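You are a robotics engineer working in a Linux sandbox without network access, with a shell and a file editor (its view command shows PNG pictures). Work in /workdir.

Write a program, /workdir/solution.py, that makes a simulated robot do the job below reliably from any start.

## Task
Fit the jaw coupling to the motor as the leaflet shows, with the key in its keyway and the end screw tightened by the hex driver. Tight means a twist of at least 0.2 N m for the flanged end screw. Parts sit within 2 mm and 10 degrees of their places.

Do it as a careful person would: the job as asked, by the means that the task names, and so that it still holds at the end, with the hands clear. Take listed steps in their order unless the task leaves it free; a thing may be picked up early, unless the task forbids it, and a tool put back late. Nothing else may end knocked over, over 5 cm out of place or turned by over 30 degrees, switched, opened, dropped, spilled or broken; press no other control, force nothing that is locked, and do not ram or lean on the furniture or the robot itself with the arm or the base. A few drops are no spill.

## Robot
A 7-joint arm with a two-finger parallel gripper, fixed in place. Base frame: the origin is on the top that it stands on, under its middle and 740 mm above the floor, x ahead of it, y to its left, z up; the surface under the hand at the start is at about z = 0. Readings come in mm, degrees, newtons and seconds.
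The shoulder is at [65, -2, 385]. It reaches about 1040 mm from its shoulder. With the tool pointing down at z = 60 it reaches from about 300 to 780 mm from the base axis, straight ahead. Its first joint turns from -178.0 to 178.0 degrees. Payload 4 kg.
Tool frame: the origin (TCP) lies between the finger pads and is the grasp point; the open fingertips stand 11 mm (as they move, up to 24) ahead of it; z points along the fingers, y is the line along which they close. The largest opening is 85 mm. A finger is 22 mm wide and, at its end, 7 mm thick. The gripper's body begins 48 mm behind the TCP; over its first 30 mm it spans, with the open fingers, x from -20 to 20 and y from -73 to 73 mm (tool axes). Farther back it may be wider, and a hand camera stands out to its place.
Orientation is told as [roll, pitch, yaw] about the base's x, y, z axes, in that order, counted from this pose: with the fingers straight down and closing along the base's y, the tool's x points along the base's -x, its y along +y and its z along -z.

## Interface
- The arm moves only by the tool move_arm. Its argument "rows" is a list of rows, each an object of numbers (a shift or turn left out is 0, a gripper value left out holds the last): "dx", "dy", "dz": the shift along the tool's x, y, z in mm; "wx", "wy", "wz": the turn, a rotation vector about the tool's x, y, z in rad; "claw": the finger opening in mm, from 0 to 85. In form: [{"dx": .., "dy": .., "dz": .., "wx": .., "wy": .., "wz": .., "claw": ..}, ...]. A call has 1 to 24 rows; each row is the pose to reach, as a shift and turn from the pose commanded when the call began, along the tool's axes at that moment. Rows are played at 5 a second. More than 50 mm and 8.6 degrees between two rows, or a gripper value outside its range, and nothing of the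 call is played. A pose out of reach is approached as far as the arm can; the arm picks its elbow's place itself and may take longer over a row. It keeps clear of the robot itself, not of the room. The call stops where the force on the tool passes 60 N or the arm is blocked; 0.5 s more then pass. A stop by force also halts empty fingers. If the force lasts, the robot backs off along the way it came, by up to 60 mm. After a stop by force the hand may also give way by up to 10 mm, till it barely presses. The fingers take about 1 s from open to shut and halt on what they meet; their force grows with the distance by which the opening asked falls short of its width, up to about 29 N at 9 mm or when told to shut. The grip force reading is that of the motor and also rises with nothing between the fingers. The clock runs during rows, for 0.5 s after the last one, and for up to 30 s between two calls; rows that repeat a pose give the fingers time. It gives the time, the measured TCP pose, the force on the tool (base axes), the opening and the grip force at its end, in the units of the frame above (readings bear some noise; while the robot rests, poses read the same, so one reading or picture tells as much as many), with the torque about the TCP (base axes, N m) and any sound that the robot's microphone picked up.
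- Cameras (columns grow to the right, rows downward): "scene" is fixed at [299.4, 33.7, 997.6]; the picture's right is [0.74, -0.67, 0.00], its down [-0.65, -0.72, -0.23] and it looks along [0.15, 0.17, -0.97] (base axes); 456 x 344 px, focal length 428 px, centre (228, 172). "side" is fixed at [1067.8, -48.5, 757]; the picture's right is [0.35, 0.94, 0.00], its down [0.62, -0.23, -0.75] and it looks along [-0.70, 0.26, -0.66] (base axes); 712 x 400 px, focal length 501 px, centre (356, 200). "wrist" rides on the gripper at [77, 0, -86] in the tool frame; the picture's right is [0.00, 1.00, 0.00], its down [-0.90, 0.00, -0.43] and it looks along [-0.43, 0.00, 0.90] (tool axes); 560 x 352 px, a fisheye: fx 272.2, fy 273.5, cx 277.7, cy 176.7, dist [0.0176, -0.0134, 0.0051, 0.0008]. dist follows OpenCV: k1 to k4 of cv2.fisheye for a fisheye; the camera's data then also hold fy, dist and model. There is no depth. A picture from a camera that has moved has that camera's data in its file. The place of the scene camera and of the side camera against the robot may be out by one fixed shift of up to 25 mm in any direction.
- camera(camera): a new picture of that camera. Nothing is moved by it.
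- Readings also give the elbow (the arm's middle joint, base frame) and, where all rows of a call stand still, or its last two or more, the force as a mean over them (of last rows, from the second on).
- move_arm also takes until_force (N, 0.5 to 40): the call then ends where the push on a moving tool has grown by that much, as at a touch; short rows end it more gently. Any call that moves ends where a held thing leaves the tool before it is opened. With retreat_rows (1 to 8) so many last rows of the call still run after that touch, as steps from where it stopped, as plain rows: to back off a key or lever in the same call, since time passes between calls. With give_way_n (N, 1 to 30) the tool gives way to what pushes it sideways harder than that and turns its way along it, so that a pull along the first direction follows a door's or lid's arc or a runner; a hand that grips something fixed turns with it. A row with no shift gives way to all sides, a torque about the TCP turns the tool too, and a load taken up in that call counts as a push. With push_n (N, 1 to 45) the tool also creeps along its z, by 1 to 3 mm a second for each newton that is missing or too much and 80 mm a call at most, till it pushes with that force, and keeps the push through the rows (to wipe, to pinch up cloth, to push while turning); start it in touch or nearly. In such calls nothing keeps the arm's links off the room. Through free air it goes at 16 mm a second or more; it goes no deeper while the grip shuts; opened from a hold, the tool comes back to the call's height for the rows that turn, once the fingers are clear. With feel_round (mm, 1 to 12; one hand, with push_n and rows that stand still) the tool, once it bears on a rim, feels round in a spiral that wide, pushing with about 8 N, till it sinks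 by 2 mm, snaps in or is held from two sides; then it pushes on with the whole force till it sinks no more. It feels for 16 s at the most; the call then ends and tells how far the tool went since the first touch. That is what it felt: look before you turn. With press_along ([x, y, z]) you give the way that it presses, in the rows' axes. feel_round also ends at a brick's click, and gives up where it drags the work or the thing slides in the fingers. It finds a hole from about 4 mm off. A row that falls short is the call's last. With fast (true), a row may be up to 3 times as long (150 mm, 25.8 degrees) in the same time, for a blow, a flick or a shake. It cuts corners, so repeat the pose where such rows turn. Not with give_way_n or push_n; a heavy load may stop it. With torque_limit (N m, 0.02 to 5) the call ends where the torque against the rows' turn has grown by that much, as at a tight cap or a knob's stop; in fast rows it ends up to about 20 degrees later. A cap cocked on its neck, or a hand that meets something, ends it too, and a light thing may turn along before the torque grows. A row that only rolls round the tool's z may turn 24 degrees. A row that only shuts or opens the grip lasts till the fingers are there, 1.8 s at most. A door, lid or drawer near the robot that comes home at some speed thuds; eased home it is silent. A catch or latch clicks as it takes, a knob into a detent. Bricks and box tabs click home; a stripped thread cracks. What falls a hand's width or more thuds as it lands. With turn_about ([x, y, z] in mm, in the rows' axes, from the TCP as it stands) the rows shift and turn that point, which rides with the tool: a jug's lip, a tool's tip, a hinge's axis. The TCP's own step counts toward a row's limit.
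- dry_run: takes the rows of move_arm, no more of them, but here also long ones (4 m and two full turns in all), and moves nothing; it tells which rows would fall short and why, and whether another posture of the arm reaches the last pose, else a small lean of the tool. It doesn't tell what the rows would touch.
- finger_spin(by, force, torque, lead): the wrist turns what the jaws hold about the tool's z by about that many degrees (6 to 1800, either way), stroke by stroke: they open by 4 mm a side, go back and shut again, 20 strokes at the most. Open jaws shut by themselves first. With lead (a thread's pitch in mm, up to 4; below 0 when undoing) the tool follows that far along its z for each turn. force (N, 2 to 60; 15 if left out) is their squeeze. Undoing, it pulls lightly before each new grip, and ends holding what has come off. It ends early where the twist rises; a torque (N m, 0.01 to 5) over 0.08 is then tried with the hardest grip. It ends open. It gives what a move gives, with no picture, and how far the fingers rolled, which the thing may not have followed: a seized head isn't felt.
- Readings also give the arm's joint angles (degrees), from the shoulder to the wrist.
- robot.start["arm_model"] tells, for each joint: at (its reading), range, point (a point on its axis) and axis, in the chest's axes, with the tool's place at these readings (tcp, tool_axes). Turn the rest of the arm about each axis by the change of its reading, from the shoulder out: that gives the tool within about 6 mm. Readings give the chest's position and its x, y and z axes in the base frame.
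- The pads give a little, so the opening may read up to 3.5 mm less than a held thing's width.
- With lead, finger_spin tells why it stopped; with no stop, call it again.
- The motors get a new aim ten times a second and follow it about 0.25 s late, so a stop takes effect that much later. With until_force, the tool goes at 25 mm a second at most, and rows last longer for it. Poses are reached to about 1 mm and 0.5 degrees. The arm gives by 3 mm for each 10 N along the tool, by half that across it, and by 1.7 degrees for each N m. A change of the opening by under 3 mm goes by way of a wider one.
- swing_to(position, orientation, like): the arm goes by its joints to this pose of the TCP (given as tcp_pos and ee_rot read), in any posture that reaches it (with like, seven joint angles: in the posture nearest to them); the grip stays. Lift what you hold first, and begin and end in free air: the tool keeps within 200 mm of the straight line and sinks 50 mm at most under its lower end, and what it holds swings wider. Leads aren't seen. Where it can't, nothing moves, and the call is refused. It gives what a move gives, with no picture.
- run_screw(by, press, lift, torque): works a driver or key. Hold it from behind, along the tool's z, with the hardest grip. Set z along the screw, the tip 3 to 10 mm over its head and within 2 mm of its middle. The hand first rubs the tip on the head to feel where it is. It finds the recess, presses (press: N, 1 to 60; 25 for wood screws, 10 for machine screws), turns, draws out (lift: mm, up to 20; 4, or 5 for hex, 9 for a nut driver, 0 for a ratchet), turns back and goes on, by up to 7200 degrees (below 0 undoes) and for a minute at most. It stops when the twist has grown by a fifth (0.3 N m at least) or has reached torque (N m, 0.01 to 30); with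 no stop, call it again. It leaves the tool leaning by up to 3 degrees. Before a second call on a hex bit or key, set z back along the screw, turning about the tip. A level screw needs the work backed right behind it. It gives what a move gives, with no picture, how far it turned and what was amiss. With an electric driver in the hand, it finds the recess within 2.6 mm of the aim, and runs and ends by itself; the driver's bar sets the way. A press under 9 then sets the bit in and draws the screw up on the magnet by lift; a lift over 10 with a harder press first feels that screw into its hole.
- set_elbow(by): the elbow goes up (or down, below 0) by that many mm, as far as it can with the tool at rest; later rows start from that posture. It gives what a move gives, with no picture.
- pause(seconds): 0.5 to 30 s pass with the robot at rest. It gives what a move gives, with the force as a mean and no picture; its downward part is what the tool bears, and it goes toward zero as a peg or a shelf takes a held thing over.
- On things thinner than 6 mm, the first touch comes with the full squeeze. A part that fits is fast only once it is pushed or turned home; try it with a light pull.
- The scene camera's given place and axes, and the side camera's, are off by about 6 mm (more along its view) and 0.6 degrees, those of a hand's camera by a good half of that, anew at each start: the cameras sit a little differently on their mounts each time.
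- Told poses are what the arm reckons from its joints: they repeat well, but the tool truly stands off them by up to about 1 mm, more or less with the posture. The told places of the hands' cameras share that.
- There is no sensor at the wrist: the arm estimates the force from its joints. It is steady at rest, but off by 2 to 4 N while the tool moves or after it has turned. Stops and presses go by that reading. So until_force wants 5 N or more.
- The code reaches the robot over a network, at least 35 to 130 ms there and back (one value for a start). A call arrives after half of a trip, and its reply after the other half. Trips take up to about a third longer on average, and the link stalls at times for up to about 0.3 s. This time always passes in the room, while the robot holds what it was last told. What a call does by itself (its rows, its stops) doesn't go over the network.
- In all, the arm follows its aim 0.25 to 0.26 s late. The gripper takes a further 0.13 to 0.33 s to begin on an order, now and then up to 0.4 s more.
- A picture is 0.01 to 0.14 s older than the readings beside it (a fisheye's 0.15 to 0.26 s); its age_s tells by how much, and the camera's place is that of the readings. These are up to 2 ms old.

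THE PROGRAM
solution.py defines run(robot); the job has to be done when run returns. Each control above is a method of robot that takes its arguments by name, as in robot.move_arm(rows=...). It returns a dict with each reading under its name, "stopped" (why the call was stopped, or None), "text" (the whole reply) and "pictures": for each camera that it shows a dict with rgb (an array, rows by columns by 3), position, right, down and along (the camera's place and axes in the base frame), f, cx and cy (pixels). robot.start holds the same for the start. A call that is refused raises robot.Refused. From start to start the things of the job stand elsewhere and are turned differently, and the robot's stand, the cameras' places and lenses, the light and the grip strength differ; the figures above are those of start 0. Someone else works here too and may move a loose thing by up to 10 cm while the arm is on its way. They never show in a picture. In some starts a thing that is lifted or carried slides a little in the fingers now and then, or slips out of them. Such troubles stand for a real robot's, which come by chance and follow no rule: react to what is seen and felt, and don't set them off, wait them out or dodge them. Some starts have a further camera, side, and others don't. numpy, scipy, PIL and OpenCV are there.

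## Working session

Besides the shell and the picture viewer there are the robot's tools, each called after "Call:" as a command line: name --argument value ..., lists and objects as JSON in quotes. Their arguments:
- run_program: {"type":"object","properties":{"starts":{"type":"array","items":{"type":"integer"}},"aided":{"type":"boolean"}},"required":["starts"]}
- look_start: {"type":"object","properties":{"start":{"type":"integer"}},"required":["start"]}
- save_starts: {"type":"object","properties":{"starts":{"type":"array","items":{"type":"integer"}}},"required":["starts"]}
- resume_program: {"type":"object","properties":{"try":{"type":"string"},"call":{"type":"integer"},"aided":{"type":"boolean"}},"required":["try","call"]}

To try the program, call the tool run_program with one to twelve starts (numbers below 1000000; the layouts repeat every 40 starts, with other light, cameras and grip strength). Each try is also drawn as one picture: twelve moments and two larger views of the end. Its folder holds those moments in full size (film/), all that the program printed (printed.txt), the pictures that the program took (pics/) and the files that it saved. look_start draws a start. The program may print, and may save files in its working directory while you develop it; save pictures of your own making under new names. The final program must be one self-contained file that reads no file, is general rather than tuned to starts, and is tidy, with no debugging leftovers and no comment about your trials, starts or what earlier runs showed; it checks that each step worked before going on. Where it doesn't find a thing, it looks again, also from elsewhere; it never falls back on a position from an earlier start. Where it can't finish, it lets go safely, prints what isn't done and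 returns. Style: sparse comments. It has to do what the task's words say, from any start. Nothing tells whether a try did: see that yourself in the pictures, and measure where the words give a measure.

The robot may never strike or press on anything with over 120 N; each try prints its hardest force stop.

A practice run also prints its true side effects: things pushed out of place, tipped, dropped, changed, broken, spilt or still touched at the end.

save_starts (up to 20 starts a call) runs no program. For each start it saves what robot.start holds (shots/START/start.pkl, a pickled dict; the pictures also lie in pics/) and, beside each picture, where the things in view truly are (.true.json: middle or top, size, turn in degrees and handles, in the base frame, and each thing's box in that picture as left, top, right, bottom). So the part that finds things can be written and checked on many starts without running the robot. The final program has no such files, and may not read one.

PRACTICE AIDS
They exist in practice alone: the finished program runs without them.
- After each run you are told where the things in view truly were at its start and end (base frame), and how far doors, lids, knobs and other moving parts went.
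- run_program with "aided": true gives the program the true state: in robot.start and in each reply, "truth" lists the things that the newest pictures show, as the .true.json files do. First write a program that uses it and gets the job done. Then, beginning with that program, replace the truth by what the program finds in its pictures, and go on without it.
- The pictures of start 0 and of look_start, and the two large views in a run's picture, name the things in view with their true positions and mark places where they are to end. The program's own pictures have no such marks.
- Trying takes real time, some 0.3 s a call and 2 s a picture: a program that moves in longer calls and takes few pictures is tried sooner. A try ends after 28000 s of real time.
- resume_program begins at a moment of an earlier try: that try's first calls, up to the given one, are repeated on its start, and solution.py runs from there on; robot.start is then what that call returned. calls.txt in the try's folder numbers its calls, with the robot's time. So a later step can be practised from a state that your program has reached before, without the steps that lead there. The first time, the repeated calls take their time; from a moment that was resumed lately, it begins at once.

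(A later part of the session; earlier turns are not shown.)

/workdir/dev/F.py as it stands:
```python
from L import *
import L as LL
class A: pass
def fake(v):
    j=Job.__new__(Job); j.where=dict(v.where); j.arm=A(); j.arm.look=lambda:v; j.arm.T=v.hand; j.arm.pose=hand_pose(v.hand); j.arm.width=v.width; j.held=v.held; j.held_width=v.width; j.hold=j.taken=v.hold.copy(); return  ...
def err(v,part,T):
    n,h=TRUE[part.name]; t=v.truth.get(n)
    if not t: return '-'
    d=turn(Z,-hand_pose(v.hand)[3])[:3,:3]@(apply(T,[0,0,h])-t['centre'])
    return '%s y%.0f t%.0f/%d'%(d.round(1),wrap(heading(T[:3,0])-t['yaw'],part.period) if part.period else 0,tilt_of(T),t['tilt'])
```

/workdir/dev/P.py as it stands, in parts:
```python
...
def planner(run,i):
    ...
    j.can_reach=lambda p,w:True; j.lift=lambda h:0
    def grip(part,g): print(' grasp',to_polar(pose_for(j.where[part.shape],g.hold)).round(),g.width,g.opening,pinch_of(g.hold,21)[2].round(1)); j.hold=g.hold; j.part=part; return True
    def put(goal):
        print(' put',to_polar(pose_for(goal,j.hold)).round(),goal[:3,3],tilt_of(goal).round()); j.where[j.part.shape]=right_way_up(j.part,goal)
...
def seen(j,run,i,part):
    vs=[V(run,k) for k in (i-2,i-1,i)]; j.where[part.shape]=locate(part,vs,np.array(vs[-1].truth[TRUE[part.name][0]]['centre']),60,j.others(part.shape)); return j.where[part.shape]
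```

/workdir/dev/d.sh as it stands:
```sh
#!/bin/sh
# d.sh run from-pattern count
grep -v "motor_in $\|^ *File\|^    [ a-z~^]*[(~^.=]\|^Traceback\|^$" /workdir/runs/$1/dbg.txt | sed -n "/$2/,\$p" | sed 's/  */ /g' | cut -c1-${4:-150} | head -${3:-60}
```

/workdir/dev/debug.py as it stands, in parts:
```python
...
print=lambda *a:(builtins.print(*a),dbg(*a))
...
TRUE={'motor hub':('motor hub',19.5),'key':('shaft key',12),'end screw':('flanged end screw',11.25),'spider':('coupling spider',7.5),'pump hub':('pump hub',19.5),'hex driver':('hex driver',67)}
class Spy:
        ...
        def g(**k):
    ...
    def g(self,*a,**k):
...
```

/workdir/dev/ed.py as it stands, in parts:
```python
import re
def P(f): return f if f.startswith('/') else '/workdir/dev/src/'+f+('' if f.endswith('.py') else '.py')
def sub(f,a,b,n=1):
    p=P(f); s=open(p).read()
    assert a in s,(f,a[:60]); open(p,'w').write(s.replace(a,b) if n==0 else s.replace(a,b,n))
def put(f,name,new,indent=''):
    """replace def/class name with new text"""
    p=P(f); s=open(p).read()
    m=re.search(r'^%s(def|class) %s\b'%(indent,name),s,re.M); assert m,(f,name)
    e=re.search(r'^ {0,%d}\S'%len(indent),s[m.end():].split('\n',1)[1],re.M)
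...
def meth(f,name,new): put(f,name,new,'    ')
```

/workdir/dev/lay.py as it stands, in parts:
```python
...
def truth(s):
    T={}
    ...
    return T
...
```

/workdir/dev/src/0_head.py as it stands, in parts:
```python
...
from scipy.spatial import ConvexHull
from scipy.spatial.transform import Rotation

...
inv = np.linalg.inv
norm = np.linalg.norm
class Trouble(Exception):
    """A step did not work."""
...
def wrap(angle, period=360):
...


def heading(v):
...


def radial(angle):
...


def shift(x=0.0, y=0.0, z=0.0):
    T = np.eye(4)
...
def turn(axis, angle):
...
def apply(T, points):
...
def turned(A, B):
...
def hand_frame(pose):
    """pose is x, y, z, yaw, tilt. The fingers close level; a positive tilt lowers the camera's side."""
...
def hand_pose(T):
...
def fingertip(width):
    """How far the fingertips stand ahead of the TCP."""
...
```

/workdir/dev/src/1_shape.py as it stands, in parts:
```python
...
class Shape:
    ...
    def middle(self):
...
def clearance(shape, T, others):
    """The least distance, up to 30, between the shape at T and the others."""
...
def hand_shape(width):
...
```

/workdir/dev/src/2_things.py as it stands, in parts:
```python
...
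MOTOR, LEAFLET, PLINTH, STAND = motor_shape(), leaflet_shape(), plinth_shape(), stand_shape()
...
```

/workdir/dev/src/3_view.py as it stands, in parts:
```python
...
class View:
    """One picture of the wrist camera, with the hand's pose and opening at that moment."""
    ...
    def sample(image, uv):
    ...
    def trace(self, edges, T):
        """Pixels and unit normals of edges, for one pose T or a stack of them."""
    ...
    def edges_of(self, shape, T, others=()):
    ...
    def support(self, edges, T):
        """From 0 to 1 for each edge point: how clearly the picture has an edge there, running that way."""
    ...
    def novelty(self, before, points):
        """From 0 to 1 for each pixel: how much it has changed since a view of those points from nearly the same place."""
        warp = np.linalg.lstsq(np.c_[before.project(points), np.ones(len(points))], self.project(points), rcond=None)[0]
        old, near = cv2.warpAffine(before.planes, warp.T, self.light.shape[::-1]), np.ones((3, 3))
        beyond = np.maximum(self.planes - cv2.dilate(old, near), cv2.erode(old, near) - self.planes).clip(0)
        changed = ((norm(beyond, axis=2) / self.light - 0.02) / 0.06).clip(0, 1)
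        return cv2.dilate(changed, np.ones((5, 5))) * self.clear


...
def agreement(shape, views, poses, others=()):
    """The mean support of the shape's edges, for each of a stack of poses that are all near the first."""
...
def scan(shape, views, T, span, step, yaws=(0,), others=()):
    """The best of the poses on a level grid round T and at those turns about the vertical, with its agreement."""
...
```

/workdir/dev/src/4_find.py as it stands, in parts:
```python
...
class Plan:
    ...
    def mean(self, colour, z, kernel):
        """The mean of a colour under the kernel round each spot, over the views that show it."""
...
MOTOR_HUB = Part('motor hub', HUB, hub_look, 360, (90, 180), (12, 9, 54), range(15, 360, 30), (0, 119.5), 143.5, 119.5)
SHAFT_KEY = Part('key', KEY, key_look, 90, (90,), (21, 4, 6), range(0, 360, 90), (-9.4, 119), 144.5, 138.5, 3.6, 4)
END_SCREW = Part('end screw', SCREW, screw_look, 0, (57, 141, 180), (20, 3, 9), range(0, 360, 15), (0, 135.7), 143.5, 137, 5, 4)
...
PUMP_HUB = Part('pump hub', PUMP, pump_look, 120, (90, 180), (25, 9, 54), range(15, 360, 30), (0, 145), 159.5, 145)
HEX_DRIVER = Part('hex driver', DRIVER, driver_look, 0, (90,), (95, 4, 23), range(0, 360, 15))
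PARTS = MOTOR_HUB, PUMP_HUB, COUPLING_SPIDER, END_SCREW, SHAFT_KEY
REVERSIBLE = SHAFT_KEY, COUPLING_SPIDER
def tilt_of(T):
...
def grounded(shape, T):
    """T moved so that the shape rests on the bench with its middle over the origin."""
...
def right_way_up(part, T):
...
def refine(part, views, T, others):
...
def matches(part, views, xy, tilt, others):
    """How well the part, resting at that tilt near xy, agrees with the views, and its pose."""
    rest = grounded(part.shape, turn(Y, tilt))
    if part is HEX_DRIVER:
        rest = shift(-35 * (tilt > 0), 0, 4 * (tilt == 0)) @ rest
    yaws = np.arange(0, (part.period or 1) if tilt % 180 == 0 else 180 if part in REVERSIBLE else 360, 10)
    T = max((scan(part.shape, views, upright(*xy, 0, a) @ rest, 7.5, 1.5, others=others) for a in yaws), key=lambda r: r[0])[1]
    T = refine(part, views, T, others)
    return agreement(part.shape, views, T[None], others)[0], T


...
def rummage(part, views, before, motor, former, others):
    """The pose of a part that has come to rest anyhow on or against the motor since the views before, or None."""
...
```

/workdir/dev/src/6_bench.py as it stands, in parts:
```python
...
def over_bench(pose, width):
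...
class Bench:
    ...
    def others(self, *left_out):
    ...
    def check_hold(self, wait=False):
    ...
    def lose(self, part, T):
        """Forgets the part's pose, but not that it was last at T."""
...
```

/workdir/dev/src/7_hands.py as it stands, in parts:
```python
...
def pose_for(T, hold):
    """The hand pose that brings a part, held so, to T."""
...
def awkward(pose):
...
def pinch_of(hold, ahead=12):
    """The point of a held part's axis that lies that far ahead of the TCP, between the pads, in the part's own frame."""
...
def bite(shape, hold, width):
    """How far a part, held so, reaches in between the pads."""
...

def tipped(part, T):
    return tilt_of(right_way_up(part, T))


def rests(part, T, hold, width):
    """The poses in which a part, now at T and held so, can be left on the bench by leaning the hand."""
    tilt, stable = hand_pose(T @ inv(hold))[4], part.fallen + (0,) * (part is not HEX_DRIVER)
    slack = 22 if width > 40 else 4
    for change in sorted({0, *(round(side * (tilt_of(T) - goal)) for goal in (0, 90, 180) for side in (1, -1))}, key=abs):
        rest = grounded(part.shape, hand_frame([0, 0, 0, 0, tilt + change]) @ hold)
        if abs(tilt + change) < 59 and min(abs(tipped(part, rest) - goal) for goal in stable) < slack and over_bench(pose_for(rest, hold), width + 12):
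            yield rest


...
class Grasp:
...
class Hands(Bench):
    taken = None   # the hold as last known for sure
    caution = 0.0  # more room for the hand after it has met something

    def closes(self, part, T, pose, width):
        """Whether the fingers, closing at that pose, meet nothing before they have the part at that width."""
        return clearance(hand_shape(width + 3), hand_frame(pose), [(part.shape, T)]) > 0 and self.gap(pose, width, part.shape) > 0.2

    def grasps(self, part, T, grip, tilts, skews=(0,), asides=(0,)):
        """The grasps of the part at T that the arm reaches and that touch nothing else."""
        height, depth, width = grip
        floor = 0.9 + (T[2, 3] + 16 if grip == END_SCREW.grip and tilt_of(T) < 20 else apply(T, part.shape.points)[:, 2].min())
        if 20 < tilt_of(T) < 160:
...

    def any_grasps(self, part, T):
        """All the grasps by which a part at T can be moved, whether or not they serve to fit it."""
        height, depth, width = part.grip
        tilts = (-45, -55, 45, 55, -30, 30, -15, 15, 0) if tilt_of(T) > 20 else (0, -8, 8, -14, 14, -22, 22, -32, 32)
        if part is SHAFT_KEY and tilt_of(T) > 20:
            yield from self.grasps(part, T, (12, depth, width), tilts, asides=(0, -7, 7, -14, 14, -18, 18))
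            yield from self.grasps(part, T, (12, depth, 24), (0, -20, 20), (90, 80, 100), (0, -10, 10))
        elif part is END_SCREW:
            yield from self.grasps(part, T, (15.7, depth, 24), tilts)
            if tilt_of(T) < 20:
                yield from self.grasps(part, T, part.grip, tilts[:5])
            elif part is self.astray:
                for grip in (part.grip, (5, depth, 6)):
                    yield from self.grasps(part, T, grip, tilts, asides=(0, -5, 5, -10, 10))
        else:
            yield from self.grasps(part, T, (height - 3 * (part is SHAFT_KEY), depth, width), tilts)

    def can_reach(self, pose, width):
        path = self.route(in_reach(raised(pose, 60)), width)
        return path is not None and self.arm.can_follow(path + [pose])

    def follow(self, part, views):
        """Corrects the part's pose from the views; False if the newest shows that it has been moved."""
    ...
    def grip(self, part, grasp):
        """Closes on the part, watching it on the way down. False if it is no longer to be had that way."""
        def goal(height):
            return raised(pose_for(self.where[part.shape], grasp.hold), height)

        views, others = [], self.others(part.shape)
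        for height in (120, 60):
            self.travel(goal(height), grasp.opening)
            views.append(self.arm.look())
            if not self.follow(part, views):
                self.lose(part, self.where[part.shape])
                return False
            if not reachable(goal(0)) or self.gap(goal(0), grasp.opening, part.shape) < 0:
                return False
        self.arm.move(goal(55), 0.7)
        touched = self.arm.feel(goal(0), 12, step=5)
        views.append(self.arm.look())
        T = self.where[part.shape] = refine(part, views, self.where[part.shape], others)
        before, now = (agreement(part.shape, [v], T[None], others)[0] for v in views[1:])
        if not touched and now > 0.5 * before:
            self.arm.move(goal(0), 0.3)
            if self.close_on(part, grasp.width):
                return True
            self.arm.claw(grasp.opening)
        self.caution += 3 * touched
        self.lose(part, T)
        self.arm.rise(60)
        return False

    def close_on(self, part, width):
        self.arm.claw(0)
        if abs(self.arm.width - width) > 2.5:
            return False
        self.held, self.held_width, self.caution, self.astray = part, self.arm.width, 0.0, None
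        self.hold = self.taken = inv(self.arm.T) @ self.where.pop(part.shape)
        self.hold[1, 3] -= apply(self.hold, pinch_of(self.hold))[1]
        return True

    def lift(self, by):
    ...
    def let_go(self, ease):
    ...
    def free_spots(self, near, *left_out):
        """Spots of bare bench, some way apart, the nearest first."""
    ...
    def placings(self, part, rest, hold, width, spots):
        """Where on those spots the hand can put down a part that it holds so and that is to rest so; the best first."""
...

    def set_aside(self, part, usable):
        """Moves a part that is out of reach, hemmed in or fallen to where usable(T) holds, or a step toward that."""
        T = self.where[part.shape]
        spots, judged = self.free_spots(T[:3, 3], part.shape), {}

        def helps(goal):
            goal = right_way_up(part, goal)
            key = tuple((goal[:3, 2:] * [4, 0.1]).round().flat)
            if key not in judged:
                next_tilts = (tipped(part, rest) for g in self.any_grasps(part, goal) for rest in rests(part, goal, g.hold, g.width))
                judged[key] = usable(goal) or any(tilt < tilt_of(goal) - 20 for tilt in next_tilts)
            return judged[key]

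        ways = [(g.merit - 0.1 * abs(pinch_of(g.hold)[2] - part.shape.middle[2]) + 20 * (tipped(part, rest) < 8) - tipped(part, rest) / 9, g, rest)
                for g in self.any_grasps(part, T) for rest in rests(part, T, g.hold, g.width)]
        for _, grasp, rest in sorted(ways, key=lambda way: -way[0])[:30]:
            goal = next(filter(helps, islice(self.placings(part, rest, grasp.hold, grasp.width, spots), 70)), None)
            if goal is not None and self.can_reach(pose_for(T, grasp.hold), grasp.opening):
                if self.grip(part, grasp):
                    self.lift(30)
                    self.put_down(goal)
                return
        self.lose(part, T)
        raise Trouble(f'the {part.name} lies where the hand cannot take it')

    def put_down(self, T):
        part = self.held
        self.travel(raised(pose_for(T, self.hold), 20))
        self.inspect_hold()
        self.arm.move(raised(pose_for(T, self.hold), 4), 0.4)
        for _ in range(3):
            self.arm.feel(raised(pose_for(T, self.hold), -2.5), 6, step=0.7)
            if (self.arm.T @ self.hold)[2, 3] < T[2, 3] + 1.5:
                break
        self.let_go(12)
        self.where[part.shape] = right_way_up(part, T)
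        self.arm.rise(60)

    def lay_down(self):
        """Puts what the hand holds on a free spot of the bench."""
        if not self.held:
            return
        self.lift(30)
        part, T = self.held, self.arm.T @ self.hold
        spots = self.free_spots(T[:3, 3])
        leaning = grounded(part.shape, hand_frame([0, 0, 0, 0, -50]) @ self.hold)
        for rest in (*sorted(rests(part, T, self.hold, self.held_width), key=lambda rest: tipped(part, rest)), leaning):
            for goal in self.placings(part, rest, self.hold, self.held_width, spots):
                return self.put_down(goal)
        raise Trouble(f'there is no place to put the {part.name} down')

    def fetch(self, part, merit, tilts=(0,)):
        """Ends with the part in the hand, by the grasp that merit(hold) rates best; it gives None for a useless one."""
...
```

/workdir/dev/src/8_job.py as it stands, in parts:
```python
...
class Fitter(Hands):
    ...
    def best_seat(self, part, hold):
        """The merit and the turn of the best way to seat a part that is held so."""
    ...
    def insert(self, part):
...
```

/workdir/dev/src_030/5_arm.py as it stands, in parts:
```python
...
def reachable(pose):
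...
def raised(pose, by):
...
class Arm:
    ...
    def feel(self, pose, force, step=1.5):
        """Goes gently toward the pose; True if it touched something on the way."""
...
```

View /tmp/a.png

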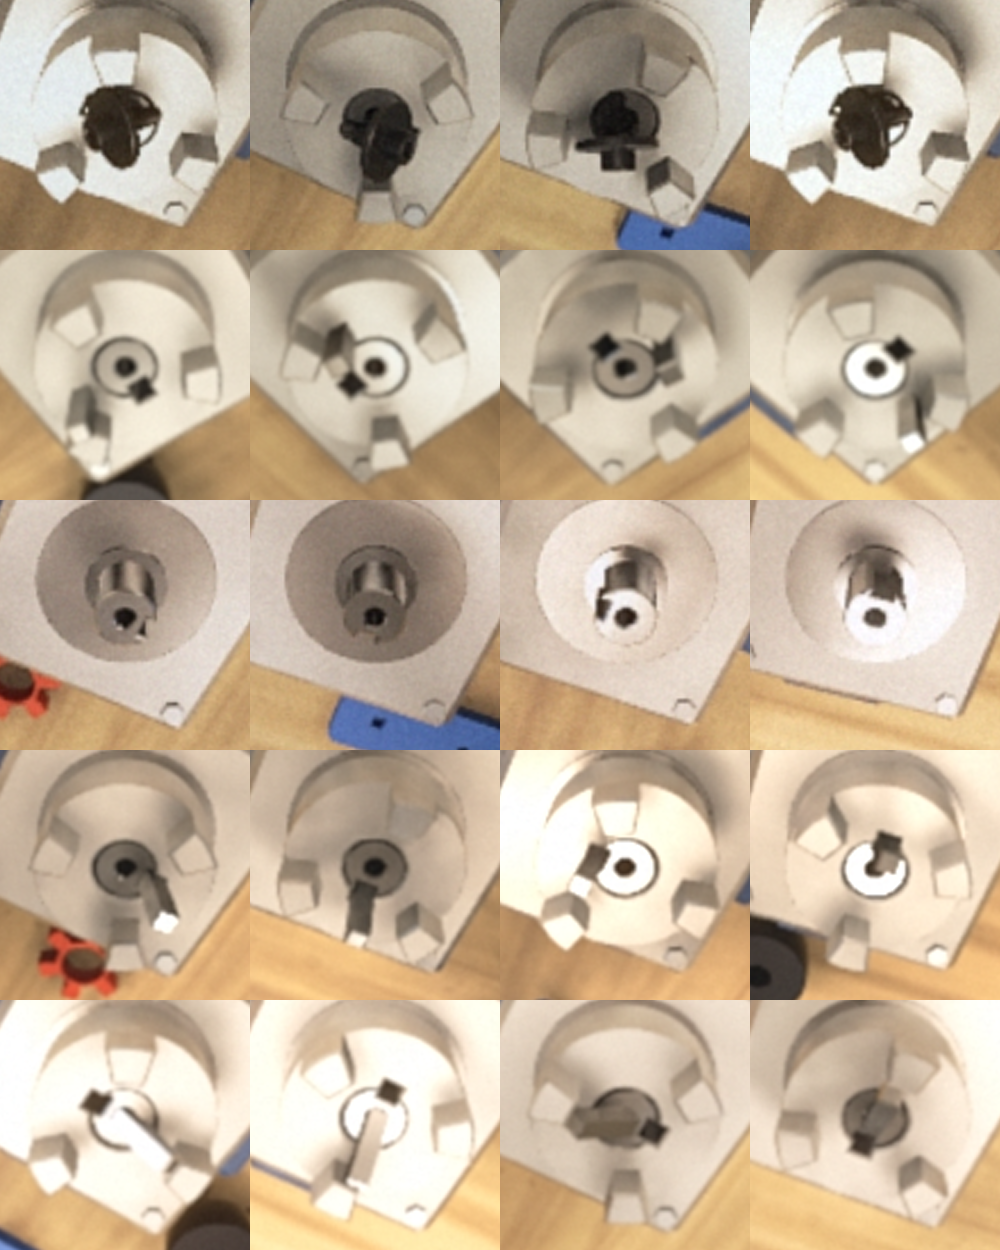

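```bash
cd /workdir/dev; F='motor_in\|twist\|<feel\|Trouble:\|round_motor\|inspect_hold\|search'; ./d.sh 031_start14 "DROP key" 60 110 | grep -v "$F" | head -24; echo; ./d.sh 031_start15 "#32 False" 400 110 | grep -v "$F" | head -30;  grep -c "grip False" ../runs/031_start15/dbg.txt; grep "STOP" ../runs/031_start15/dbg.txt | cut -c1-220
```

```text
 169 248 DROP key 45 [29.39 1.31]
 170 249 SOUND heard thud
 171 250 TROUBLE in mount dropped
 172 251 mount key
 184 265 <examine #39 True err[ 0.1 -0.6 -0. ] yaw-28 tilt 90/90
 184 265 set_aside key 
 188 274 <follow #40 True err[ 0.9 -0.9 -0. ] yaw-28 tilt 90/90
 191 277 <follow #41 True err[ 0.9 -1. -0. ] yaw-28 tilt 90/90
 203 290 <grip False polar [371. 22. 88. 20. -20.] w 40.0/40
 215 304 <examine #45 True err[-1.3 -0.7 0.2] yaw2 tilt 90/90
 215 304 set_aside key 
 219 313 <follow #46 True err[ 1. -0.4 -0. ] yaw2 tilt 90/90
 222 316 <follow #47 True err[ 1. -0.3 -0. ] yaw2 tilt 90/90
 234 333 <grip False polar [371. 24. 88. 15. -20.] w 40.0/40
 246 348 <examine #51 True err[-1. -0.9 0. ] yaw18 tilt 90/90
 246 348 set_aside key 
 250 356 <follow #52 True err[1.3 0.3 0. ] yaw19 tilt 90/90
 253 358 <follow #53 True err[ 1.2 0. -0. ] yaw18 tilt 90/90
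 264 375 <grip False polar [372. 26. 88. 10. -20.] w 40.0/40
 276 390 <examine #57 True err[-1.7 -0.4 -0. ] yaw-2 tilt 90/90
 276 390 set_aside key 
 280 398 <follow #58 True err[ 0.9 0.3 -0. ] yaw-5 tilt 90/90
 283 401 <follow #59 True err[0.6 0.2 0. ] yaw-3 tilt 90/90
 292 410 <grip True polar [383. 29. 28. 4. -20.] w 24.1/31

 164 213 <examine_motor #32 False - true [(array([-195., 201., 27.]), 90)]
 209 287 <examine #43 True err[ 0.6 -0.4 -0. ] yaw90 tilt 90/90
 209 287 set_aside motor hub 
 213 298 <follow #44 True err[ 0.6 -0.7 0.5] yaw91 tilt 90/90
 216 302 <follow #45 False err[ 0.6 -0.7 0.5] yaw91 tilt 90/90
 216 302 <grip False polar [654. -14. 100. 79. 0.] w 70.3/70
 229 321 <examine #48 True err[ 0.6 -0.4 0. ] yaw90 tilt 90/90
 229 321 set_aside motor hub 
 233 331 <follow #49 True err[ 0.6 -0.6 0.5] yaw91 tilt 90/90
 236 334 <follow #50 False err[ 0.6 -0.6 0.5] yaw91 tilt 90/90
 236 334 <grip False polar [655. -14. 99. 79. -0.] w 70.3/70
 249 354 <examine #53 True err[ 0.6 -0.4 -0.1] yaw90 tilt 90/90
 249 354 set_aside motor hub 
 253 364 <follow #54 True err[ 0.6 -0.7 0.5] yaw91 tilt 90/90
 256 367 <follow #55 False err[ 0.6 -0.7 0.5] yaw91 tilt 90/90
 256 367 <grip False polar [655. -14. 99. 79. 0.] w 70.3/70
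 269 387 <examine #58 True err[ 0.7 -0. 0. ] yaw90 tilt 90/90
 269 387 set_aside motor hub 
 273 398 <follow #59 True err[ 0.7 -0.7 0.5] yaw91 tilt 90/90
 276 401 <follow #60 False err[ 0.7 -0.7 0.5] yaw91 tilt 90/90
 276 401 <grip False polar [655. -14. 100. 79. 0.] w 70.3/70
 289 422 <examine #63 True err[ 0.6 -0.4 0.2] yaw90 tilt 90/90
 289 422 set_aside motor hub 
 293 432 <follow #64 True err[ 0.7 -0.7 0.5] yaw91 tilt 90/90
 296 435 <follow #65 False err[ 0.7 -0.7 0.5] yaw91 tilt 90/90
 296 435 <grip False polar [654. -14. 99. 79. 0.] w 70.3/70
 309 455 <examine #68 True err[ 0.8 -0.5 -0.1] yaw90 tilt 90/90
 309 455 set_aside motor hub 
 313 465 <follow #69 True err[ 0.7 -0.6 0.5] yaw91 tilt 90/90
 316 468 <follow #70 False err[ 0.7 -0.6 0.5] yaw91 tilt 90/90
32
 133   174    STOP move_arm stopped in row 19: the held thing left the tool; the commanded pose is now the measured one [516.6, 38.8, 220.1] [-0.6, -3.8, -2.7] 0.0
1170  1788        STOP move_arm stopped in row 1: the force on the tool passed its limit at 70 N (the readings are from after the stop); the commanded pose is now the measured one [439.5, 86.7, 133.3] [-2.4, -2.2, 3.0] 1
1172  1789        STOP move_arm stopped in row 1: the force on the tool passed its limit at 74 N (the readings are from after the stop); the commanded pose is now the measured one [438.6, 86.8, 132.7] [-1.5, -2.0, 1.4] 1
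1174  1791  STOP move_arm stopped in row 1: the held thing left the tool; the commanded pose is now the measured one [442.6, 83.6, 141.8] [1.1, -2.7, -0.5] 12.9
```

```bash
cd /workdir/dev; python3 - <<'E'
from ed import *
sub('7_hands','''def tipped(''','''def squared(part, hold):
    """The hold as it becomes when the flat pads have closed on the part."""
    across, pinch = hold[1, :3], apply(hold, pinch_of(hold, 18))
    face = hold[:3, :3] @ (across * (abs(across) == abs(across).max() if part is SHAFT_KEY else [1, 1, 0]))
    return shift(*pinch * [1, 0, 1]) @ turn(np.cross(face / norm(face), Y), np.degrees(1)) @ shift(*-pinch) @ hold


def tipped(''')
sub('7_hands',"    slack = 22 if width > 40 else 4\n","")
sub('7_hands',"< slack and","< 4 and")
sub('7_hands',"""        self.hold = self.taken = inv(self.arm.T) @ self.where.pop(part.shape)
        self.hold[1, 3] -= apply(self.hold, pinch_of(self.hold))[1]
""","""        self.hold = self.taken = squared(part, inv(self.arm.T) @ self.where.pop(part.shape))
""")
sub('7_hands',"self.held, self.held_width, self.caution, self.astray = part, self.arm.width, 0.0, None","self.held, self.held_width, self.caution, self.astray, self.missed = part, self.arm.width, 0.0, None, ()")
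sub('7_hands',"    caution = 0.0  # more room for the hand after it has met something\n","    caution = 0.0  # more room for the hand after it has met something\n    missed = ()    # the hand's poses in the grasps that have just failed\n")
meth('7_hands','grasps','''
    def grasps(self, part, T, grip, tilts, skews=(0,), offsets=((0, 0),)):
        """The grasps of the part at T that the arm reaches and that touch nothing else. offsets are along the pads and upward."""
        height, depth, width = grip
        floor = 0.9 + (T[2, 3] + 16 if grip == END_SCREW.grip and tilt_of(T) < 20 else apply(T, part.shape.points)[:, 2].min())
        ways = heading(T[:3, 2]) + np.array([0, 180]) if 20 < tilt_of(T) < 160 else heading(T[:3, 0]) + 90 + np.array(part.faces)
        for way, skew, tilt, (aside, up) in product(ways, skews, tilts, offsets):
            yaw = way + skew
            pinch = apply(T, height * Z) + aside * radial(yaw)
            pose = np.r_[pinch - (fingertip(width) - depth) * hand_frame([0, 0, 0, yaw, tilt])[:3, 2], yaw, tilt]
            pose[2] += up + max(0, floor - apply(hand_frame(pose), hand_shape(width).points)[:, 2].min())
            hold = inv(hand_frame(pose)) @ T
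            overlap = bite(part.shape, hold, width)
            if overlap < 2.2 or not (reachable(pose) and reachable(raised(pose, 60)) and self.closes(part, T, pose, width)):
                continue
            merit = min(overlap, 5) - awkward(pose) - 0.3 * abs(wrap(skew, 90)) - 6 * sum(turned(hand_frame(pose), old) < 15 for old in self.missed)
            for room, least in ((16, 7), (7, 1.5), (4, 0.3))[:2 + (len(offsets) > 1)]:
                gap = self.gap(pose, width + room, part.shape)
                if gap > least + self.caution:
                    yield Grasp(hold, width, width + room, merit + min(gap, 12) / 2 + room / 3)
                    break
''')
meth('7_hands','any_grasps','''
    def any_grasps(self, part, T, thorough=False):
        """The grasps by which a part at T can be moved, whether or not they serve to fit it."""
        height, depth, width = part.grip
        fallen = tilt_of(T) > 20
        tilts = (0, -15, 15, -30, 30, -45, 45, -55, 55) if fallen else (0, -8, 8, -14, 14, -22, 22, -32, 32)
        offsets = list(product((0, -3, 3, -6, 6, -9, 9), (0, 2.5, 5))) if thorough else [(0, 0)]
        if part is SHAFT_KEY:
            grips = [(along, depth, width) for along in ((12, 5, 19) if fallen else (18,))]
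            if fallen and thorough:
                yield from self.grasps(part, T, (12, depth, 24), tilts[:3], (90, 80, 100), [(0, 0), (-10, 0), (10, 0)])
        elif part is END_SCREW:
            grips = [(15.7, depth, 24)] + [part.grip] * (thorough or not fallen) + [(5, depth, 6)] * (thorough and fallen)
        else:
            grips = [part.grip]
        if thorough and not fallen:
            tilts, offsets = tilts[::2] + tilts[3::4], offsets[:3] + offsets[9:]
        for grip in grips:
            yield from self.grasps(part, T, grip, tilts, offsets=offsets)
''')
sub('7_hands',"""        if part is self.astray:
            T = self.where[part.shape] = refine(part, views, old, others)
            return agreement(part.shape, views[-1:], T[None], others)[0] > 0.25
""","""        if part is self.astray or tilt_of(old) > 20:
            T = self.where[part.shape] = refine(part, views, scan(part.shape, views, old, 2, 1, others=others)[1], others)
            return agreement(part.shape, views[-1:], T[None], others)[0] > 0.25
""")
sub('7_hands',"        self.caution += 3 * touched\n","        self.caution += 3 * touched * (part is not self.astray)\n        self.missed += (self.arm.T,)\n")
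meth('7_hands','set_aside','''
    def set_aside(self, part, usable):
        """Moves a part that is out of reach, hemmed in or fallen to where usable(T) holds, or a step toward that."""
        T = self.where[part.shape]
        spots, judged = self.free_spots(T[:3, 3], part.shape), {}

        def helps(goal):
            goal = right_way_up(part, goal)
            key = tuple((goal[:3, 2:] * [4, 0.1]).round().flat)
            if key not in judged:
                next_tilts = (tipped(part, rest) for g in self.any_grasps(part, goal) for rest in rests(part, goal, g.hold, g.width))
                judged[key] = usable(goal) or any(tilt < tilt_of(goal) - 20 for tilt in next_tilts)
            return judged[key]

        def rating(grasp, rest):
            return grasp.merit - 0.1 * abs(pinch_of(grasp.hold)[2] - part.shape.middle[2]) + 20 * (tipped(part, rest) < 8) - tipped(part, rest) / 9

        for thorough in (part is self.astray, True):
            ways = [(g, rest) for g in self.any_grasps(part, T, thorough) for rest in rests(part, T, squared(part, g.hold), g.width)]
            for grasp, rest in sorted(ways, key=lambda way: -rating(*way))[:30]:
                goal = next(filter(helps, islice(self.placings(part, rest, squared(part, grasp.hold), grasp.width, spots), 70)), None)
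                if goal is not None and self.can_reach(pose_for(T, grasp.hold), grasp.opening):
                    if self.grip(part, grasp) and self.comes_free():
                        self.put_down(goal)
                    return
        self.lose(part, T)
        raise Trouble(f'the {part.name} lies where the hand cannot take it')

    def comes_free(self):
        """Lifts what the hand has taken, gently at first; lets it go again if it holds fast."""
        part, T = self.held, self.arm.T @ self.hold
        stuck = self.arm.feel(raised(self.arm.pose, 10), 20, step=2.5)
        self.check_hold()
        if stuck:
            self.let_go(6)
            self.lose(part, T)
        self.lift(25)
        return not stuck
''')
sub('7_hands',"    tilt, stable = hand_pose(T @ inv(hold))[4], part.fallen + (0,) * (part is not HEX_DRIVER)\n","    tilt, stable = hand_pose(T @ inv(hold))[4], part.fallen + (0,) * (part is not HEX_DRIVER)\n")
put('7_hands','rests','''def rests(part, hold, width):
    """The poses in which a part, held so, can be left on the bench by leaning the hand."""
    stable = part.fallen + (0,) * (part is not HEX_DRIVER)
    plumb = np.degrees(np.arctan2(hold[0, 2], -hold[2, 2]))
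    for tilt in {round(wrap(plumb + side * goal)) for goal in (0, *part.fallen, 180) for side in (1, -1)}:
        rest = grounded(part.shape, hand_frame([0, 0, 0, 0, tilt]) @ hold)
        if abs(tilt) < 59 and min(abs(tipped(part, rest) - goal) for goal in stable) < 4 and over_bench(pose_for(rest, hold), width + 12):
            yield rest
''')
sub('7_hands',"rests(part, goal, g.hold, g.width)","rests(part, g.hold, g.width)")
sub('7_hands',"rests(part, T, squared(part, g.hold), g.width)","rests(part, squared(part, g.hold), g.width)")
sub('7_hands',"rests(part, T, self.hold, self.held_width)","rests(part, self.hold, self.held_width)")
E
cat > t13.py <<'E'
from P import *
H=inv(hand_frame([0,0,40,0,20])); print('sign',np.degrees(np.arctan2(H[0,2],-H[2,2])))
def astray(run,part,n=0):
    L_=log(run); idx=[k for k,e in enumerate(L_) if 'examine_motor:'+part.name in e['ctx']]
    idx=[k for k in idx if k-idx[0]<4] if n==0 else [k for k in idx if n-4<k<=n]
    ref=[k for k,e in enumerate(L_) if e['ctx']==['mount:'+part.name,'round_motor:']]
    vs=[V(run,k) for k in idx]; old=[V(run,k) for k in ref][:len(vs)]
    j,v=planner(run,idx[-1]); T=rummage(part,vs,old,j.where[MOTOR],apply(old[0].where[part.shape],part.shape.middle),j.others())
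    return j,T,vs,old
if __name__=='__main__':
  for s,part,mode in ((14,END_SCREW,1),(15,SHAFT_KEY,1),(17,SHAFT_KEY,1),(18,SHAFT_KEY,1),(16,END_SCREW,0),(19,MOTOR_HUB,0)):
    run=f'031_start{s}'
    if mode: j,T,vs,_=astray(run,part); j.where[part.shape]=T; j.astray=part
    else:
        i=[k for k,e in enumerate(log(run)) if e['ctx'][-1]=='examine:'+part.name][-1]; j,v=planner(run,i); T=seen(j,run,i,part); j.astray=None
    j.comes_free=lambda:setattr(j,'astray',None) or True
    t=time.time(); gs=list(j.any_grasps(part,T,True)); print(s,part.name,T[:3,3],T[:3,2],len(gs),round(time.time()-t))
    try: j.fetch(part,lambda hold:j.best_seat(part,hold)[0])
    except Trouble as e: print(e)
    print(round(time.time()-t),'s')
E
sed -i 's/j.hold=g.hold; j.part/j.hold=squared(part,g.hold); j.part/' P.py; timeout 550 python3 -u t13.py
```

```text
sign -20.00000000000001Traceback (most recent call last):
  File "/workdir/dev/t13.py", line 17, in <module>
    t=time.time(); gs=list(j.any_grasps(part,T,True)); print(s,part.name,T[:3,3],T[:3,2],len(gs),round(time.time()-t))
                      ~~~~^^^^^^^^^^^^^^^^^^^^^^^^^^^
  File "<string>", line 1227, in any_grasps
TypeError: can't multiply sequence by non-int of type 'numpy.bool'
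```

```bash
cd /workdir/dev; python3 - <<'E'
from ed import *
sub('7_hands',"plumb = np.degrees(np.arctan2(hold[0, 2], -hold[2, 2]))","plumb = -np.degrees(np.arctan2(hold[0, 2], -hold[2, 2]))")
sub('7_hands',"fallen = tilt_of(T) > 20\n","fallen = bool(tilt_of(T) > 20)\n")
E
timeout 550 python3 -u t13.py
```

```text
sign -20.00000000000001
14 end screw [511.62 205.2  145.84] [-0.83  0.25  0.5 ] 0 2
the end screw lies where the hand cannot take it
5 s
15 key [514.25  38.36 143.26] [0.01 0.04 1.  ] 173 3
 grasp [465.   5. 187. -14.   0.] 6 13 23.0
 put [619.   3.  44.  -3.   0.] [669.19  29.4    0.01] 0.0
 grasp [610.   3.  42.  -3.   0.] 6 22 21.0
6 s
17 key [200.89 400.27 140.72] [-0.14 -0.02  0.99] 129 4
 grasp [423.  71. 180.  24.   0.] 6 13 18.0
 put [411.  93.  39.  -3.   1.] [ 39.81 409.9    0.02] 0.0
 grasp [411.  93.  42.  -3.   0.] 6 22 21.0
8 s
18 key [525.07 254.49 141.2 ] [-0.54  0.43  0.72] 16 4
 grasp [527.  30. 175. -68. -15.] 6 10 12.8
 put [385.  21.  31. -21.  29.] [403.04 135.58   0.02] 0.0
 grasp [369.  22.  42. -22.   0.] 6 22 21.0
9 s
16 end screw [633.53 -37.91  20.6 ] [-0.17  0.61 -0.78] 187 3
 grasp [568.  -2.  28. 107.  30.] 24 31 15.0
 put [538.   2.  24.  -2. -54.] [602.37  14.97   2.52] 57.0
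 grasp [556.   2.  33.  -2.   0.] 24 40 16.0
 put [524.   2.  27.  -2. -57.] [601.8   14.97   0.  ] 0.0
 grasp [542.   2.  42.  -2.   0.] 9 25 21.0
4 s
19 motor hub [786.81 272.82  27.19] [ 0.48 -0.88  0.  ] 0 0
the motor hub lies where the hand cannot take it
0 s
```

```bash
cd /workdir/dev; python3 - <<'E'
from ed import *
put('7_hands','bite','''def bite(points, tip):
    """How far points, given in the tool frame, lie inside the outline of pads that end at tip."""
    return np.minimum(11 - abs(points[:, 0]), tip - points[:, 2])


def pinches(shape, T):
    """All the ways in which the pads would meet the shape at T face to face: hand pose, width and firmness."""
    size = np.ptp(shape.points, axis=0).max()
    for yaw, tilt in product(range(0, 360, 10), (0, -15, 15, -30, 30, -45, 45)):
        axes = hand_frame([*apply(T, shape.middle), yaw, tilt])
        local = apply(inv(axes) @ T, shape.points)
        for aside, depth in product(size * np.linspace(-0.7, 0.7, 9), size * np.array([0.14, 0.18, 0.23, 0.3, 0.45, 0.62])):
            inside = local[abs(local[:, 0] - aside) < 11] - aside * X
            if not len(inside):
                continue
            tip = inside[:, 2].min() + depth
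            inside = inside[inside[:, 2] < tip]
            y, deep = inside[:, 1], bite(inside, tip)
            left, right = (side & (deep > 1.8) for side in (y > y.max() - 0.2, y < y.min() + 0.2))
            if left.any() and right.any() and 4 < np.ptp(y) < 70:
                slant = cdist(inside[left, ::2], inside[right, ::2]).min() / np.ptp(y)
                if slant < 0.35:
                    pose = np.r_[apply(axes, [aside, (y.max() + y.min()) / 2, tip - fingertip(np.ptp(y))]), yaw, tilt]
                    lever = norm(inside[left | right, ::2].mean(0) + [aside, 0]) / size
                    yield pose, np.ptp(y), min(deep[left].max(), deep[right].max(), 5) - 10 * slant - 4 * lever
''')
sub('0_head',"from scipy.spatial.transform","from scipy.spatial.distance import cdist\nfrom scipy.spatial.transform")
put('7_hands','squared','''def squared(part, hold):
    """The hold as it becomes when the flat pads have closed on the part."""
    across, pinch = hold[1, :3], apply(hold, pinch_of(hold, 18))
    face = hold[:3, :3] @ (across * (abs(across) == abs(across).max() if part is SHAFT_KEY else [1, 1, 0]))
    if face[1] < 0.85:
        return hold
    return shift(*pinch * [1, 0, 1]) @ turn(np.cross(face / norm(face), Y), np.degrees(1)) @ shift(*-pinch) @ hold
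''')
meth('7_hands','closes','''
    def grasp_at(self, part, T, pose, width, merit, rooms=((16, 7), (7, 1.5))):
        """The grasp with the hand at that pose, opened by as much as there is room for; None if there is none."""
        if reachable(pose) and reachable(raised(pose, 60)):
            merit -= awkward(pose) + 6 * sum(turned(hand_frame(pose), old) < 15 for old in self.missed)
            for room, least in rooms:
                gap = self.gap(pose, width + room, part.shape)
                if gap > least + self.caution and self.gap(pose, width, part.shape) > 0.2:
                    return Grasp(inv(hand_frame(pose)) @ T, width, width + room, merit + min(gap, 12) / 2 + room / 3)
        return None
''')
meth('7_hands','grasps','''
    def grasps(self, part, T, grip, tilts):
        """The usual grasps of the part at T that the arm reaches and that touch nothing else."""
        height, depth, width = grip
        floor = 0.9 + (T[2, 3] + 16 if grip == END_SCREW.grip else apply(T, part.shape.points)[:, 2].min())
        yaws = heading(T[:3, 2]) + np.array([0, 180]) if 20 < tilt_of(T) < 160 else heading(T[:3, 0]) + 90 + np.array(part.faces)
        for yaw, tilt in product(yaws, tilts):
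            pose = np.r_[apply(T, height * Z) - (fingertip(width) - depth) * hand_frame([0, 0, 0, yaw, tilt])[:3, 2], yaw, tilt]
            pose[2] += max(0, floor - apply(hand_frame(pose), hand_shape(width).points)[:, 2].min())
            points = apply(inv(hand_frame(pose)) @ T, part.shape.points)
            overlap = bite(points, fingertip(width))[abs(points[:, 1]) > width / 2 - 1.5].max(initial=0)
            if overlap > 2.2 and (grasp := self.grasp_at(part, T, pose, width, min(overlap, 5))):
                yield grasp
''')
meth('7_hands','any_grasps','''
    def any_grasps(self, part, T):
        """The usual grasps by which a part at T can be moved, whether or not they serve to fit it."""
        fallen = tilt_of(T) > 20
        tilts = (0, -15, 15, -30, 30, -45, 45, -55, 55) if fallen else (0, -8, 8, -14, 14, -22, 22, -32, 32)
        grips = [part.grip]
        if part is SHAFT_KEY:
            grips = [(along, *part.grip[1:]) for along in ((12, 5, 19) if fallen else (18, 21))]
        elif part is END_SCREW:
            grips = [FLANGE_GRIP] if fallen else [FLANGE_GRIP, part.grip]
        return [grasp for grip in grips for grasp in self.grasps(part, T, grip, tilts)]

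    def odd_grasp(self, part, T):
        """The best grasp of any kind, for a part that offers none of the usual ones; None if there is none."""
        grasps = (self.grasp_at(part, T, *pinch, ((7, 1.5), (4, 0.3))) for pinch in pinches(part.shape, T))
        for grasp in sorted(filter(None, grasps), key=lambda grasp: -grasp.merit)[:60]:
            pose, hand = pose_for(T, grasp.hold), hand_shape(round(grasp.opening))
            way_down = (clearance(hand, hand_frame(raised(pose, up)), self.others()) for up in (0, 3, 7, 12, 20))
            if min(way_down) > 0.3 and self.can_reach(pose, grasp.opening):
                return grasp
        return None
''')
sub('4_find',"PARTS = MOTOR_HUB,","FLANGE_GRIP = 15.7, 3, 24\nPARTS = MOTOR_HUB,")
s=open('src/7_hands.py').read(); a=s.index("        for thorough in"); b=s.index("    def comes_free")
s=s[:a]+'''        ways = [(g, rest) for g in self.any_grasps(part, T) for rest in rests(part, squared(part, g.hold), g.width)]
        for grasp, rest in sorted(ways, key=lambda way: -rating(*way))[:30]:
            goal = next(filter(helps, islice(self.placings(part, rest, squared(part, grasp.hold), grasp.width, spots), 70)), None)
            if goal is not None and self.can_reach(pose_for(T, grasp.hold), grasp.opening):
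                if self.grip(part, grasp) and self.comes_free():
                    self.put_down(goal)
                return
        grasp = self.odd_grasp(part, T)
        if grasp is None:
            self.lose(part, T)
            raise Trouble(f'the {part.name} lies where the hand cannot take it')
        if self.grip(part, grasp) and self.comes_free():
            self.lay_down()

'''+s[b:]; open('src/7_hands.py','w').write(s)
sub('7_hands',"        leaning = grounded(part.shape, hand_frame([0, 0, 0, 0, -50]) @ self.hold)\n","        anyhow = grounded(part.shape, hand_frame([0, 0, 0, 0, -50 if part is HEX_DRIVER else self.arm.pose[4]]) @ self.hold)\n")
sub('7_hands',"tipped(part, rest)), leaning):","tipped(part, rest)), anyhow):")
sub('4_find',"""    T = refine(part, views, T, others)
    return agreement""","""    if tilt == 90 and part in (MOTOR_HUB, PUMP_HUB):
        T = max((T @ turn(Z, spin) for spin in range(0, 120, 5)), key=lambda S: agreement(part.shape, views, S[None], others)[0])
    T = refine(part, views, T, others)
    return agreement""")
E
cat >> P.py <<'E'
_pl=planner
def planner(run,i):
    j,v=_pl(run,i); g0=j.grip; j.astray=None
    def grip(part,g):
        g0(part,g); j.held=part; j.held_width=g.width; j.arm.pose=pose_for(j.where.pop(part.shape),g.hold); j.arm.T=hand_frame(j.arm.pose); j.astray=None; return True
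    p0=j.put_down
    def put(goal): p0(goal); j.held=None
    j.grip=grip; j.put_down=put; j.comes_free=lambda:True
    return j,v
E
sed -i 's/j.any_grasps(part,T,True)/j.any_grasps(part,T)/; /j.comes_free=/d; /^H=inv/d; s/(19,MOTOR_HUB,0))/(19,MOTOR_HUB,0),(8,SHAFT_KEY,0))/; s/run=f.031_start{s}./run=f"03{int(s>8)}_start{s}"/' t13.py; timeout 550 python3 -u t13.py
```

```text
14 end screw [511.62 205.2  145.84] [-0.83  0.25  0.5 ] 0 0
 grasp [476.  25. 174.  -5.  -0.] 18.420437340720433 25.420437340720433 21.1
 put [614.  13.  31. -13.  -0.] [679.34 129.79   2.97] 60.0
 grasp [620.  13.  32. -50. -15.] 24 40 16.1
 put [380.   7.  31.  -7.  45.] [421.57  45.65   0.01] 0.0
 grasp [364.   7.  42.   6.   0.] 9 25 21.0
9 s
15 key [514.25  38.36 143.26] [0.01 0.04 1.  ] 13 0
 grasp [456.   5. 185. -14.   0.] 6 13 21.0
 put [610.   3.  42.  -3.   0.] [669.19  29.4    0.01] 0.0
 grasp [610.   3.  42.  -3.   0.] 6 22 21.0
2 s
17 key [200.89 400.27 140.72] [-0.14 -0.02  0.99] 25 0
 grasp [423.  71. 180.  24.   0.] 6 13 18.0
 put [411.  93.  39.  -3.   1.] [ 39.81 409.9    0.02] 0.0
 grasp [411.  93.  42.  -3.   0.] 6 22 21.0
2 s
18 key [525.07 254.49 141.2 ] [-0.54  0.43  0.72] 0 0
 grasp [528.  29. 179. -69.   0.] 6.14349938137979 10.14349938137979 14.8
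 put [384.  19.  30. -49.  44.] [403.04 135.63   0.02] 0.0
 grasp [369.  22.  42. -52.   0.] 6 22 21.0
3 s
16 end screw [633.53 -37.91  20.6 ] [-0.17  0.61 -0.78] 7 0
 grasp [568.  -2.  28. 107.  30.] 24 31 15.0
 put [538.   2.  24.  -2. -54.] [602.37  14.97   2.52] 57.0
 grasp [556.   2.  33.  -2.   0.] 24 40 16.0
 put [524.   2.  27.  -2. -57.] [601.8   14.97   0.  ] 0.0
 grasp [542.   2.  42.  -2.   0.] 9 25 21.0
4 s
19 motor hub [786.8  272.89  27.17] [ 0.47 -0.88  0.  ] 0 0
 grasp [752.  19.  57.  11. -15.] 39.2682669658853 46.2682669658853 19.5
 put [612.  -2.  57.   2. -15.] [700.59  -0.04  27.5 ] 90.0
 grasp [640.  -1.  39.  89.   0.] 54 70 12.0
 put [648.  -2.  39.   2.   0.] [719.53 -19.53  27.5 ] 90.0
 grasp [638.  -2.  34.   2. -55.] 54 70 4.3
 put [641.  -2.  22. -88.  35.] [700.03 -19.53   0.  ] 0.0
 grasp [640.  -2.  24.  62.   0.] 54 70 2.6
3 s
8 key [ 577.96 -182.1     3.05] [0.98 0.19 0.  ] 0 0
 grasp [560. -19.  25. -81.   0.] 24.555437425689952 31.555437425689952 10.5
 put [600. -26.  25.  -4.   0.] [ 590.81 -269.62    3.  ] 90.0
 grasp [595. -28.  26.  88. -45.] 6 22 5.0
 put [600. -29.  34. -91.  45.] [ 596.73 -269.17   24.  ] 180.0
 grasp [600. -27.  42.  -3.   0.] 6 22 21.0
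9 s
```

```bash
cd /workdir/dev; cat > t14.py <<'E'
from P import *
import sys
def events(run):
    L_=log(run); out=[]; i=0
    while i<len(L_):
        c=[x for x in L_[i]['ctx'] if x.startswith('examine_motor')]
        if c:
            k=i
            while k<len(L_) and c[0] in L_[k]['ctx']: k+=1
            out.append((BY[c[0].split(':')[1]],list(range(i,k)))); i=k
        else: i+=1
    return out
def setup(run,part,idx):
    L_=log(run); ref=[k for k,e in enumerate(L_) if e['ctx']==['mount:'+part.name,'round_motor:']]
    vs=[V(run,k) for k in idx]; old=[V(run,k) for k in ref]
    old=[min(old,key=lambda o:norm(o.eye-v.eye)) for v in vs]
    return vs,old,vs[0].where[MOTOR],apply(old[0].where[part.shape],part.shape.middle),oth(vs[0],part.shape)
def job(a):
    run,part,idx=a; part=BY[part]; vs,old,M,former,others=setup(run,part,idx)
    T=rummage(part,vs,old,M,former,others)
    news=[v.novelty(o,apply(M,MOTOR.edges[:,:3])) for v,o in zip(vs,old)]
    tr=[t for v in vs for n,t in v.truth.items() if n==TRUE[part.name][0]]; tr=tr[0] if tr else None
    s='%s #%d %s n%d d%.1f true %s nov %s '%(run[4:],idx[-1],part.name,len(vs),max(norm(v.eye-o.eye) for v,o in zip(vs,old)),tr and (apply(inv(M),tr['centre']).round(),tr['tilt']),np.array([n.mean() for n in news]).round(2))
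    if T is None: return s+'None'
    seen=[(v,new,e) for v,new in zip(vs,news) if len(e:=v.edges_of(part.shape,T,others))]
    sup=np.concatenate([v.support(e,T)*View.sample(new,v.trace(e,T)[0]) for v,new,e in seen])
    return s+'err %.0f mean %.2f vis %.2f'%(norm(apply(T,part.shape.middle)-tr['centre']) if tr else -1,sup.mean(),len(sup)/len(vs)/len(part.shape.edges))
if __name__=='__main__':
    from multiprocessing import Pool
    jobs=[(r.split('/')[-1],p.name,i) for r in sorted(glob.glob('/workdir/runs/%s_*'%sys.argv[1])) for p,i in events(r.split('/')[-1])[:int(sys.argv[2])]]
    for s in Pool(3).imap(job,jobs): print(s.replace('array','').replace('start','').replace('  ',' '))
E
nproc; timeout 550 python3 -u t14.py 031 5
```

```text
2
14 #28 motor hub n4 d2.4 true (([ 0.,  1., 139.]), 0) nov [0.62 0.1 0.11 0.25] err 1 mean 0.67 vis 0.86
14 #153 end screw n3 d1.5 true (([ -2.,  0., 151.]), 57) nov [0.6 0.06 0.05] err 1 mean 0.67 vis 1.14
14 #158 end screw n3 d1.2 true (([ -2.,  0., 151.]), 57) nov [0.11 0.17 0.13] err 1 mean 0.73 vis 1.11
14 #163 end screw n3 d2.0 true (([ -2.,  0., 151.]), 57) nov [0.05 0.11 0.63] err 1 mean 0.71 vis 1.12
14 #168 end screw n3 d1.3 true (([ -2.,  0., 151.]), 57) nov [0.3 0.07 0.34] err 1 mean 0.70 vis 1.11
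15 #32 motor hub n4 d1.9 true (([-195., 201.,  27.]), 90) nov [0.1 0.02 0.1 0.67] None
15 #219 key n4 d1.4 true (([-16., -1., 156.]), 0) nov [0.33 0.49 0.32 0.3 ] err 2 mean 0.70 vis 0.66
15 #227 key n4 d1.9 true (([-16., -1., 156.]), 0) nov [0.27 0.54 0.1 0.17] err 2 mean 0.72 vis 0.64
15 #235 key n4 d1.5 true (([-16., -1., 156.]), 0) nov [0.03 0.46 0.41 0.2 ] err 139 mean 0.61 vis 0.24
15 #242 key n4 d1.4 true (([-16., -1., 156.]), 0) nov [0.06 0.65 0.08 0.16] err 180 mean 0.39 vis 0.22
16 #28 motor hub n4 d1.8 true (([170., 91., 28.]), 90) nov [0.19 0.51 0.07 0.07] None
17 #36 motor hub n4 d1.7 true (([ -0.,  0., 139.]), 0) nov [0.7 0.06 0.1 0.07] err 0 mean 0.65 vis 0.87
17 #63 key n4 d1.3 true (([ -0., -11., 152.]), 10) nov [0.03 0.04 0.28 0.7 ] err 1 mean 0.68 vis 0.62
17 #70 key n4 d1.3 true (([ -0., -11., 152.]), 10) nov [0.31 0.18 0.07 0.7 ] err 1 mean 0.69 vis 0.62
17 #77 key n4 d1.7 true (([ -0., -11., 152.]), 10) nov [0.07 0.14 0.47 0.63] err 1 mean 0.66 vis 0.62
17 #84 key n4 d2.1 true (([ -0., -11., 152.]), 10) nov [0.02 0.33 0.15 0.66] err 1 mean 0.69 vis 0.62
18 #57 key n4 d1.5 true (([ -1.,  6., 150.]), 48) nov [0.55 0.26 0.03 0.05] err 1 mean 0.54 vis 0.60
18 #64 key n4 d1.9 true (([ -1.,  6., 150.]), 48) nov [0.03 0.5 0.52 0.07] err 1 mean 0.54 vis 0.65
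18 #71 key n4 d1.6 true (([ -1.,  6., 150.]), 48) nov [0.18 0.04 0.49 0.3 ] err 1 mean 0.52 vis 0.66
18 #78 key n4 d1.1 true (([ -1.,  6., 150.]), 48) nov [0.43 0.02 0.05 0.01] err 1 mean 0.56 vis 0.60
18 #85 key n4 d2.0 true (([ -1.,  6., 150.]), 48) nov [0.43 0.26 0.51 0.01] err 1 mean 0.55 vis 0.66
19 #28 motor hub n4 d1.9 true (([247., 144., 28.]), 90) nov [0.05 0.71 0.03 0.26] err 252 mean 0.32 vis 0.43
19 #36 motor hub n4 d1.3 true (([247., 144., 28.]), 90) nov [0.22 0.7 0.34 0.56] None
```

```bash
cd /workdir/dev; python3 - <<'E'
from ed import *
sub('3_view',"""        beyond = np.maximum""","""        old *= np.median(self.planes[..., 0] / (old[..., 0] + 1))
        beyond = np.maximum""")
E
cat > /tmp/a.py <<'E'
import sys; sys.path.insert(0,'/workdir/dev')
from t14 import *
rows=[]
for run,n in (('031_start15',3),('031_start19',0)):
    part,idx=events(run)[n]; vs,old,M,former,others=setup(run,part,idx)
    news=[v.novelty(o,apply(M,MOTOR.edges[:,:3])) for v,o in zip(vs,old)]; print([n.mean().round(2) for n in news])
    k=int(np.argmax([n.mean() for n in news]))
    rows.append(np.hstack([vs[k].rgb[...,::-1],old[k].rgb[...,::-1],np.dstack([(news[k]*255).astype(np.uint8)]*3)]))
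cv2.imwrite('/tmp/a.png',cv2.resize(np.vstack(rows),None,fx=.6,fy=.6,interpolation=cv2.INTER_AREA))
E
python3 /tmp/a.py
```

```text
[np.float32(0.04), np.float32(0.1), np.float32(0.08), np.float32(0.1)]
[np.float32(0.05), np.float32(0.12), np.float32(0.03), np.float32(0.08)]
```

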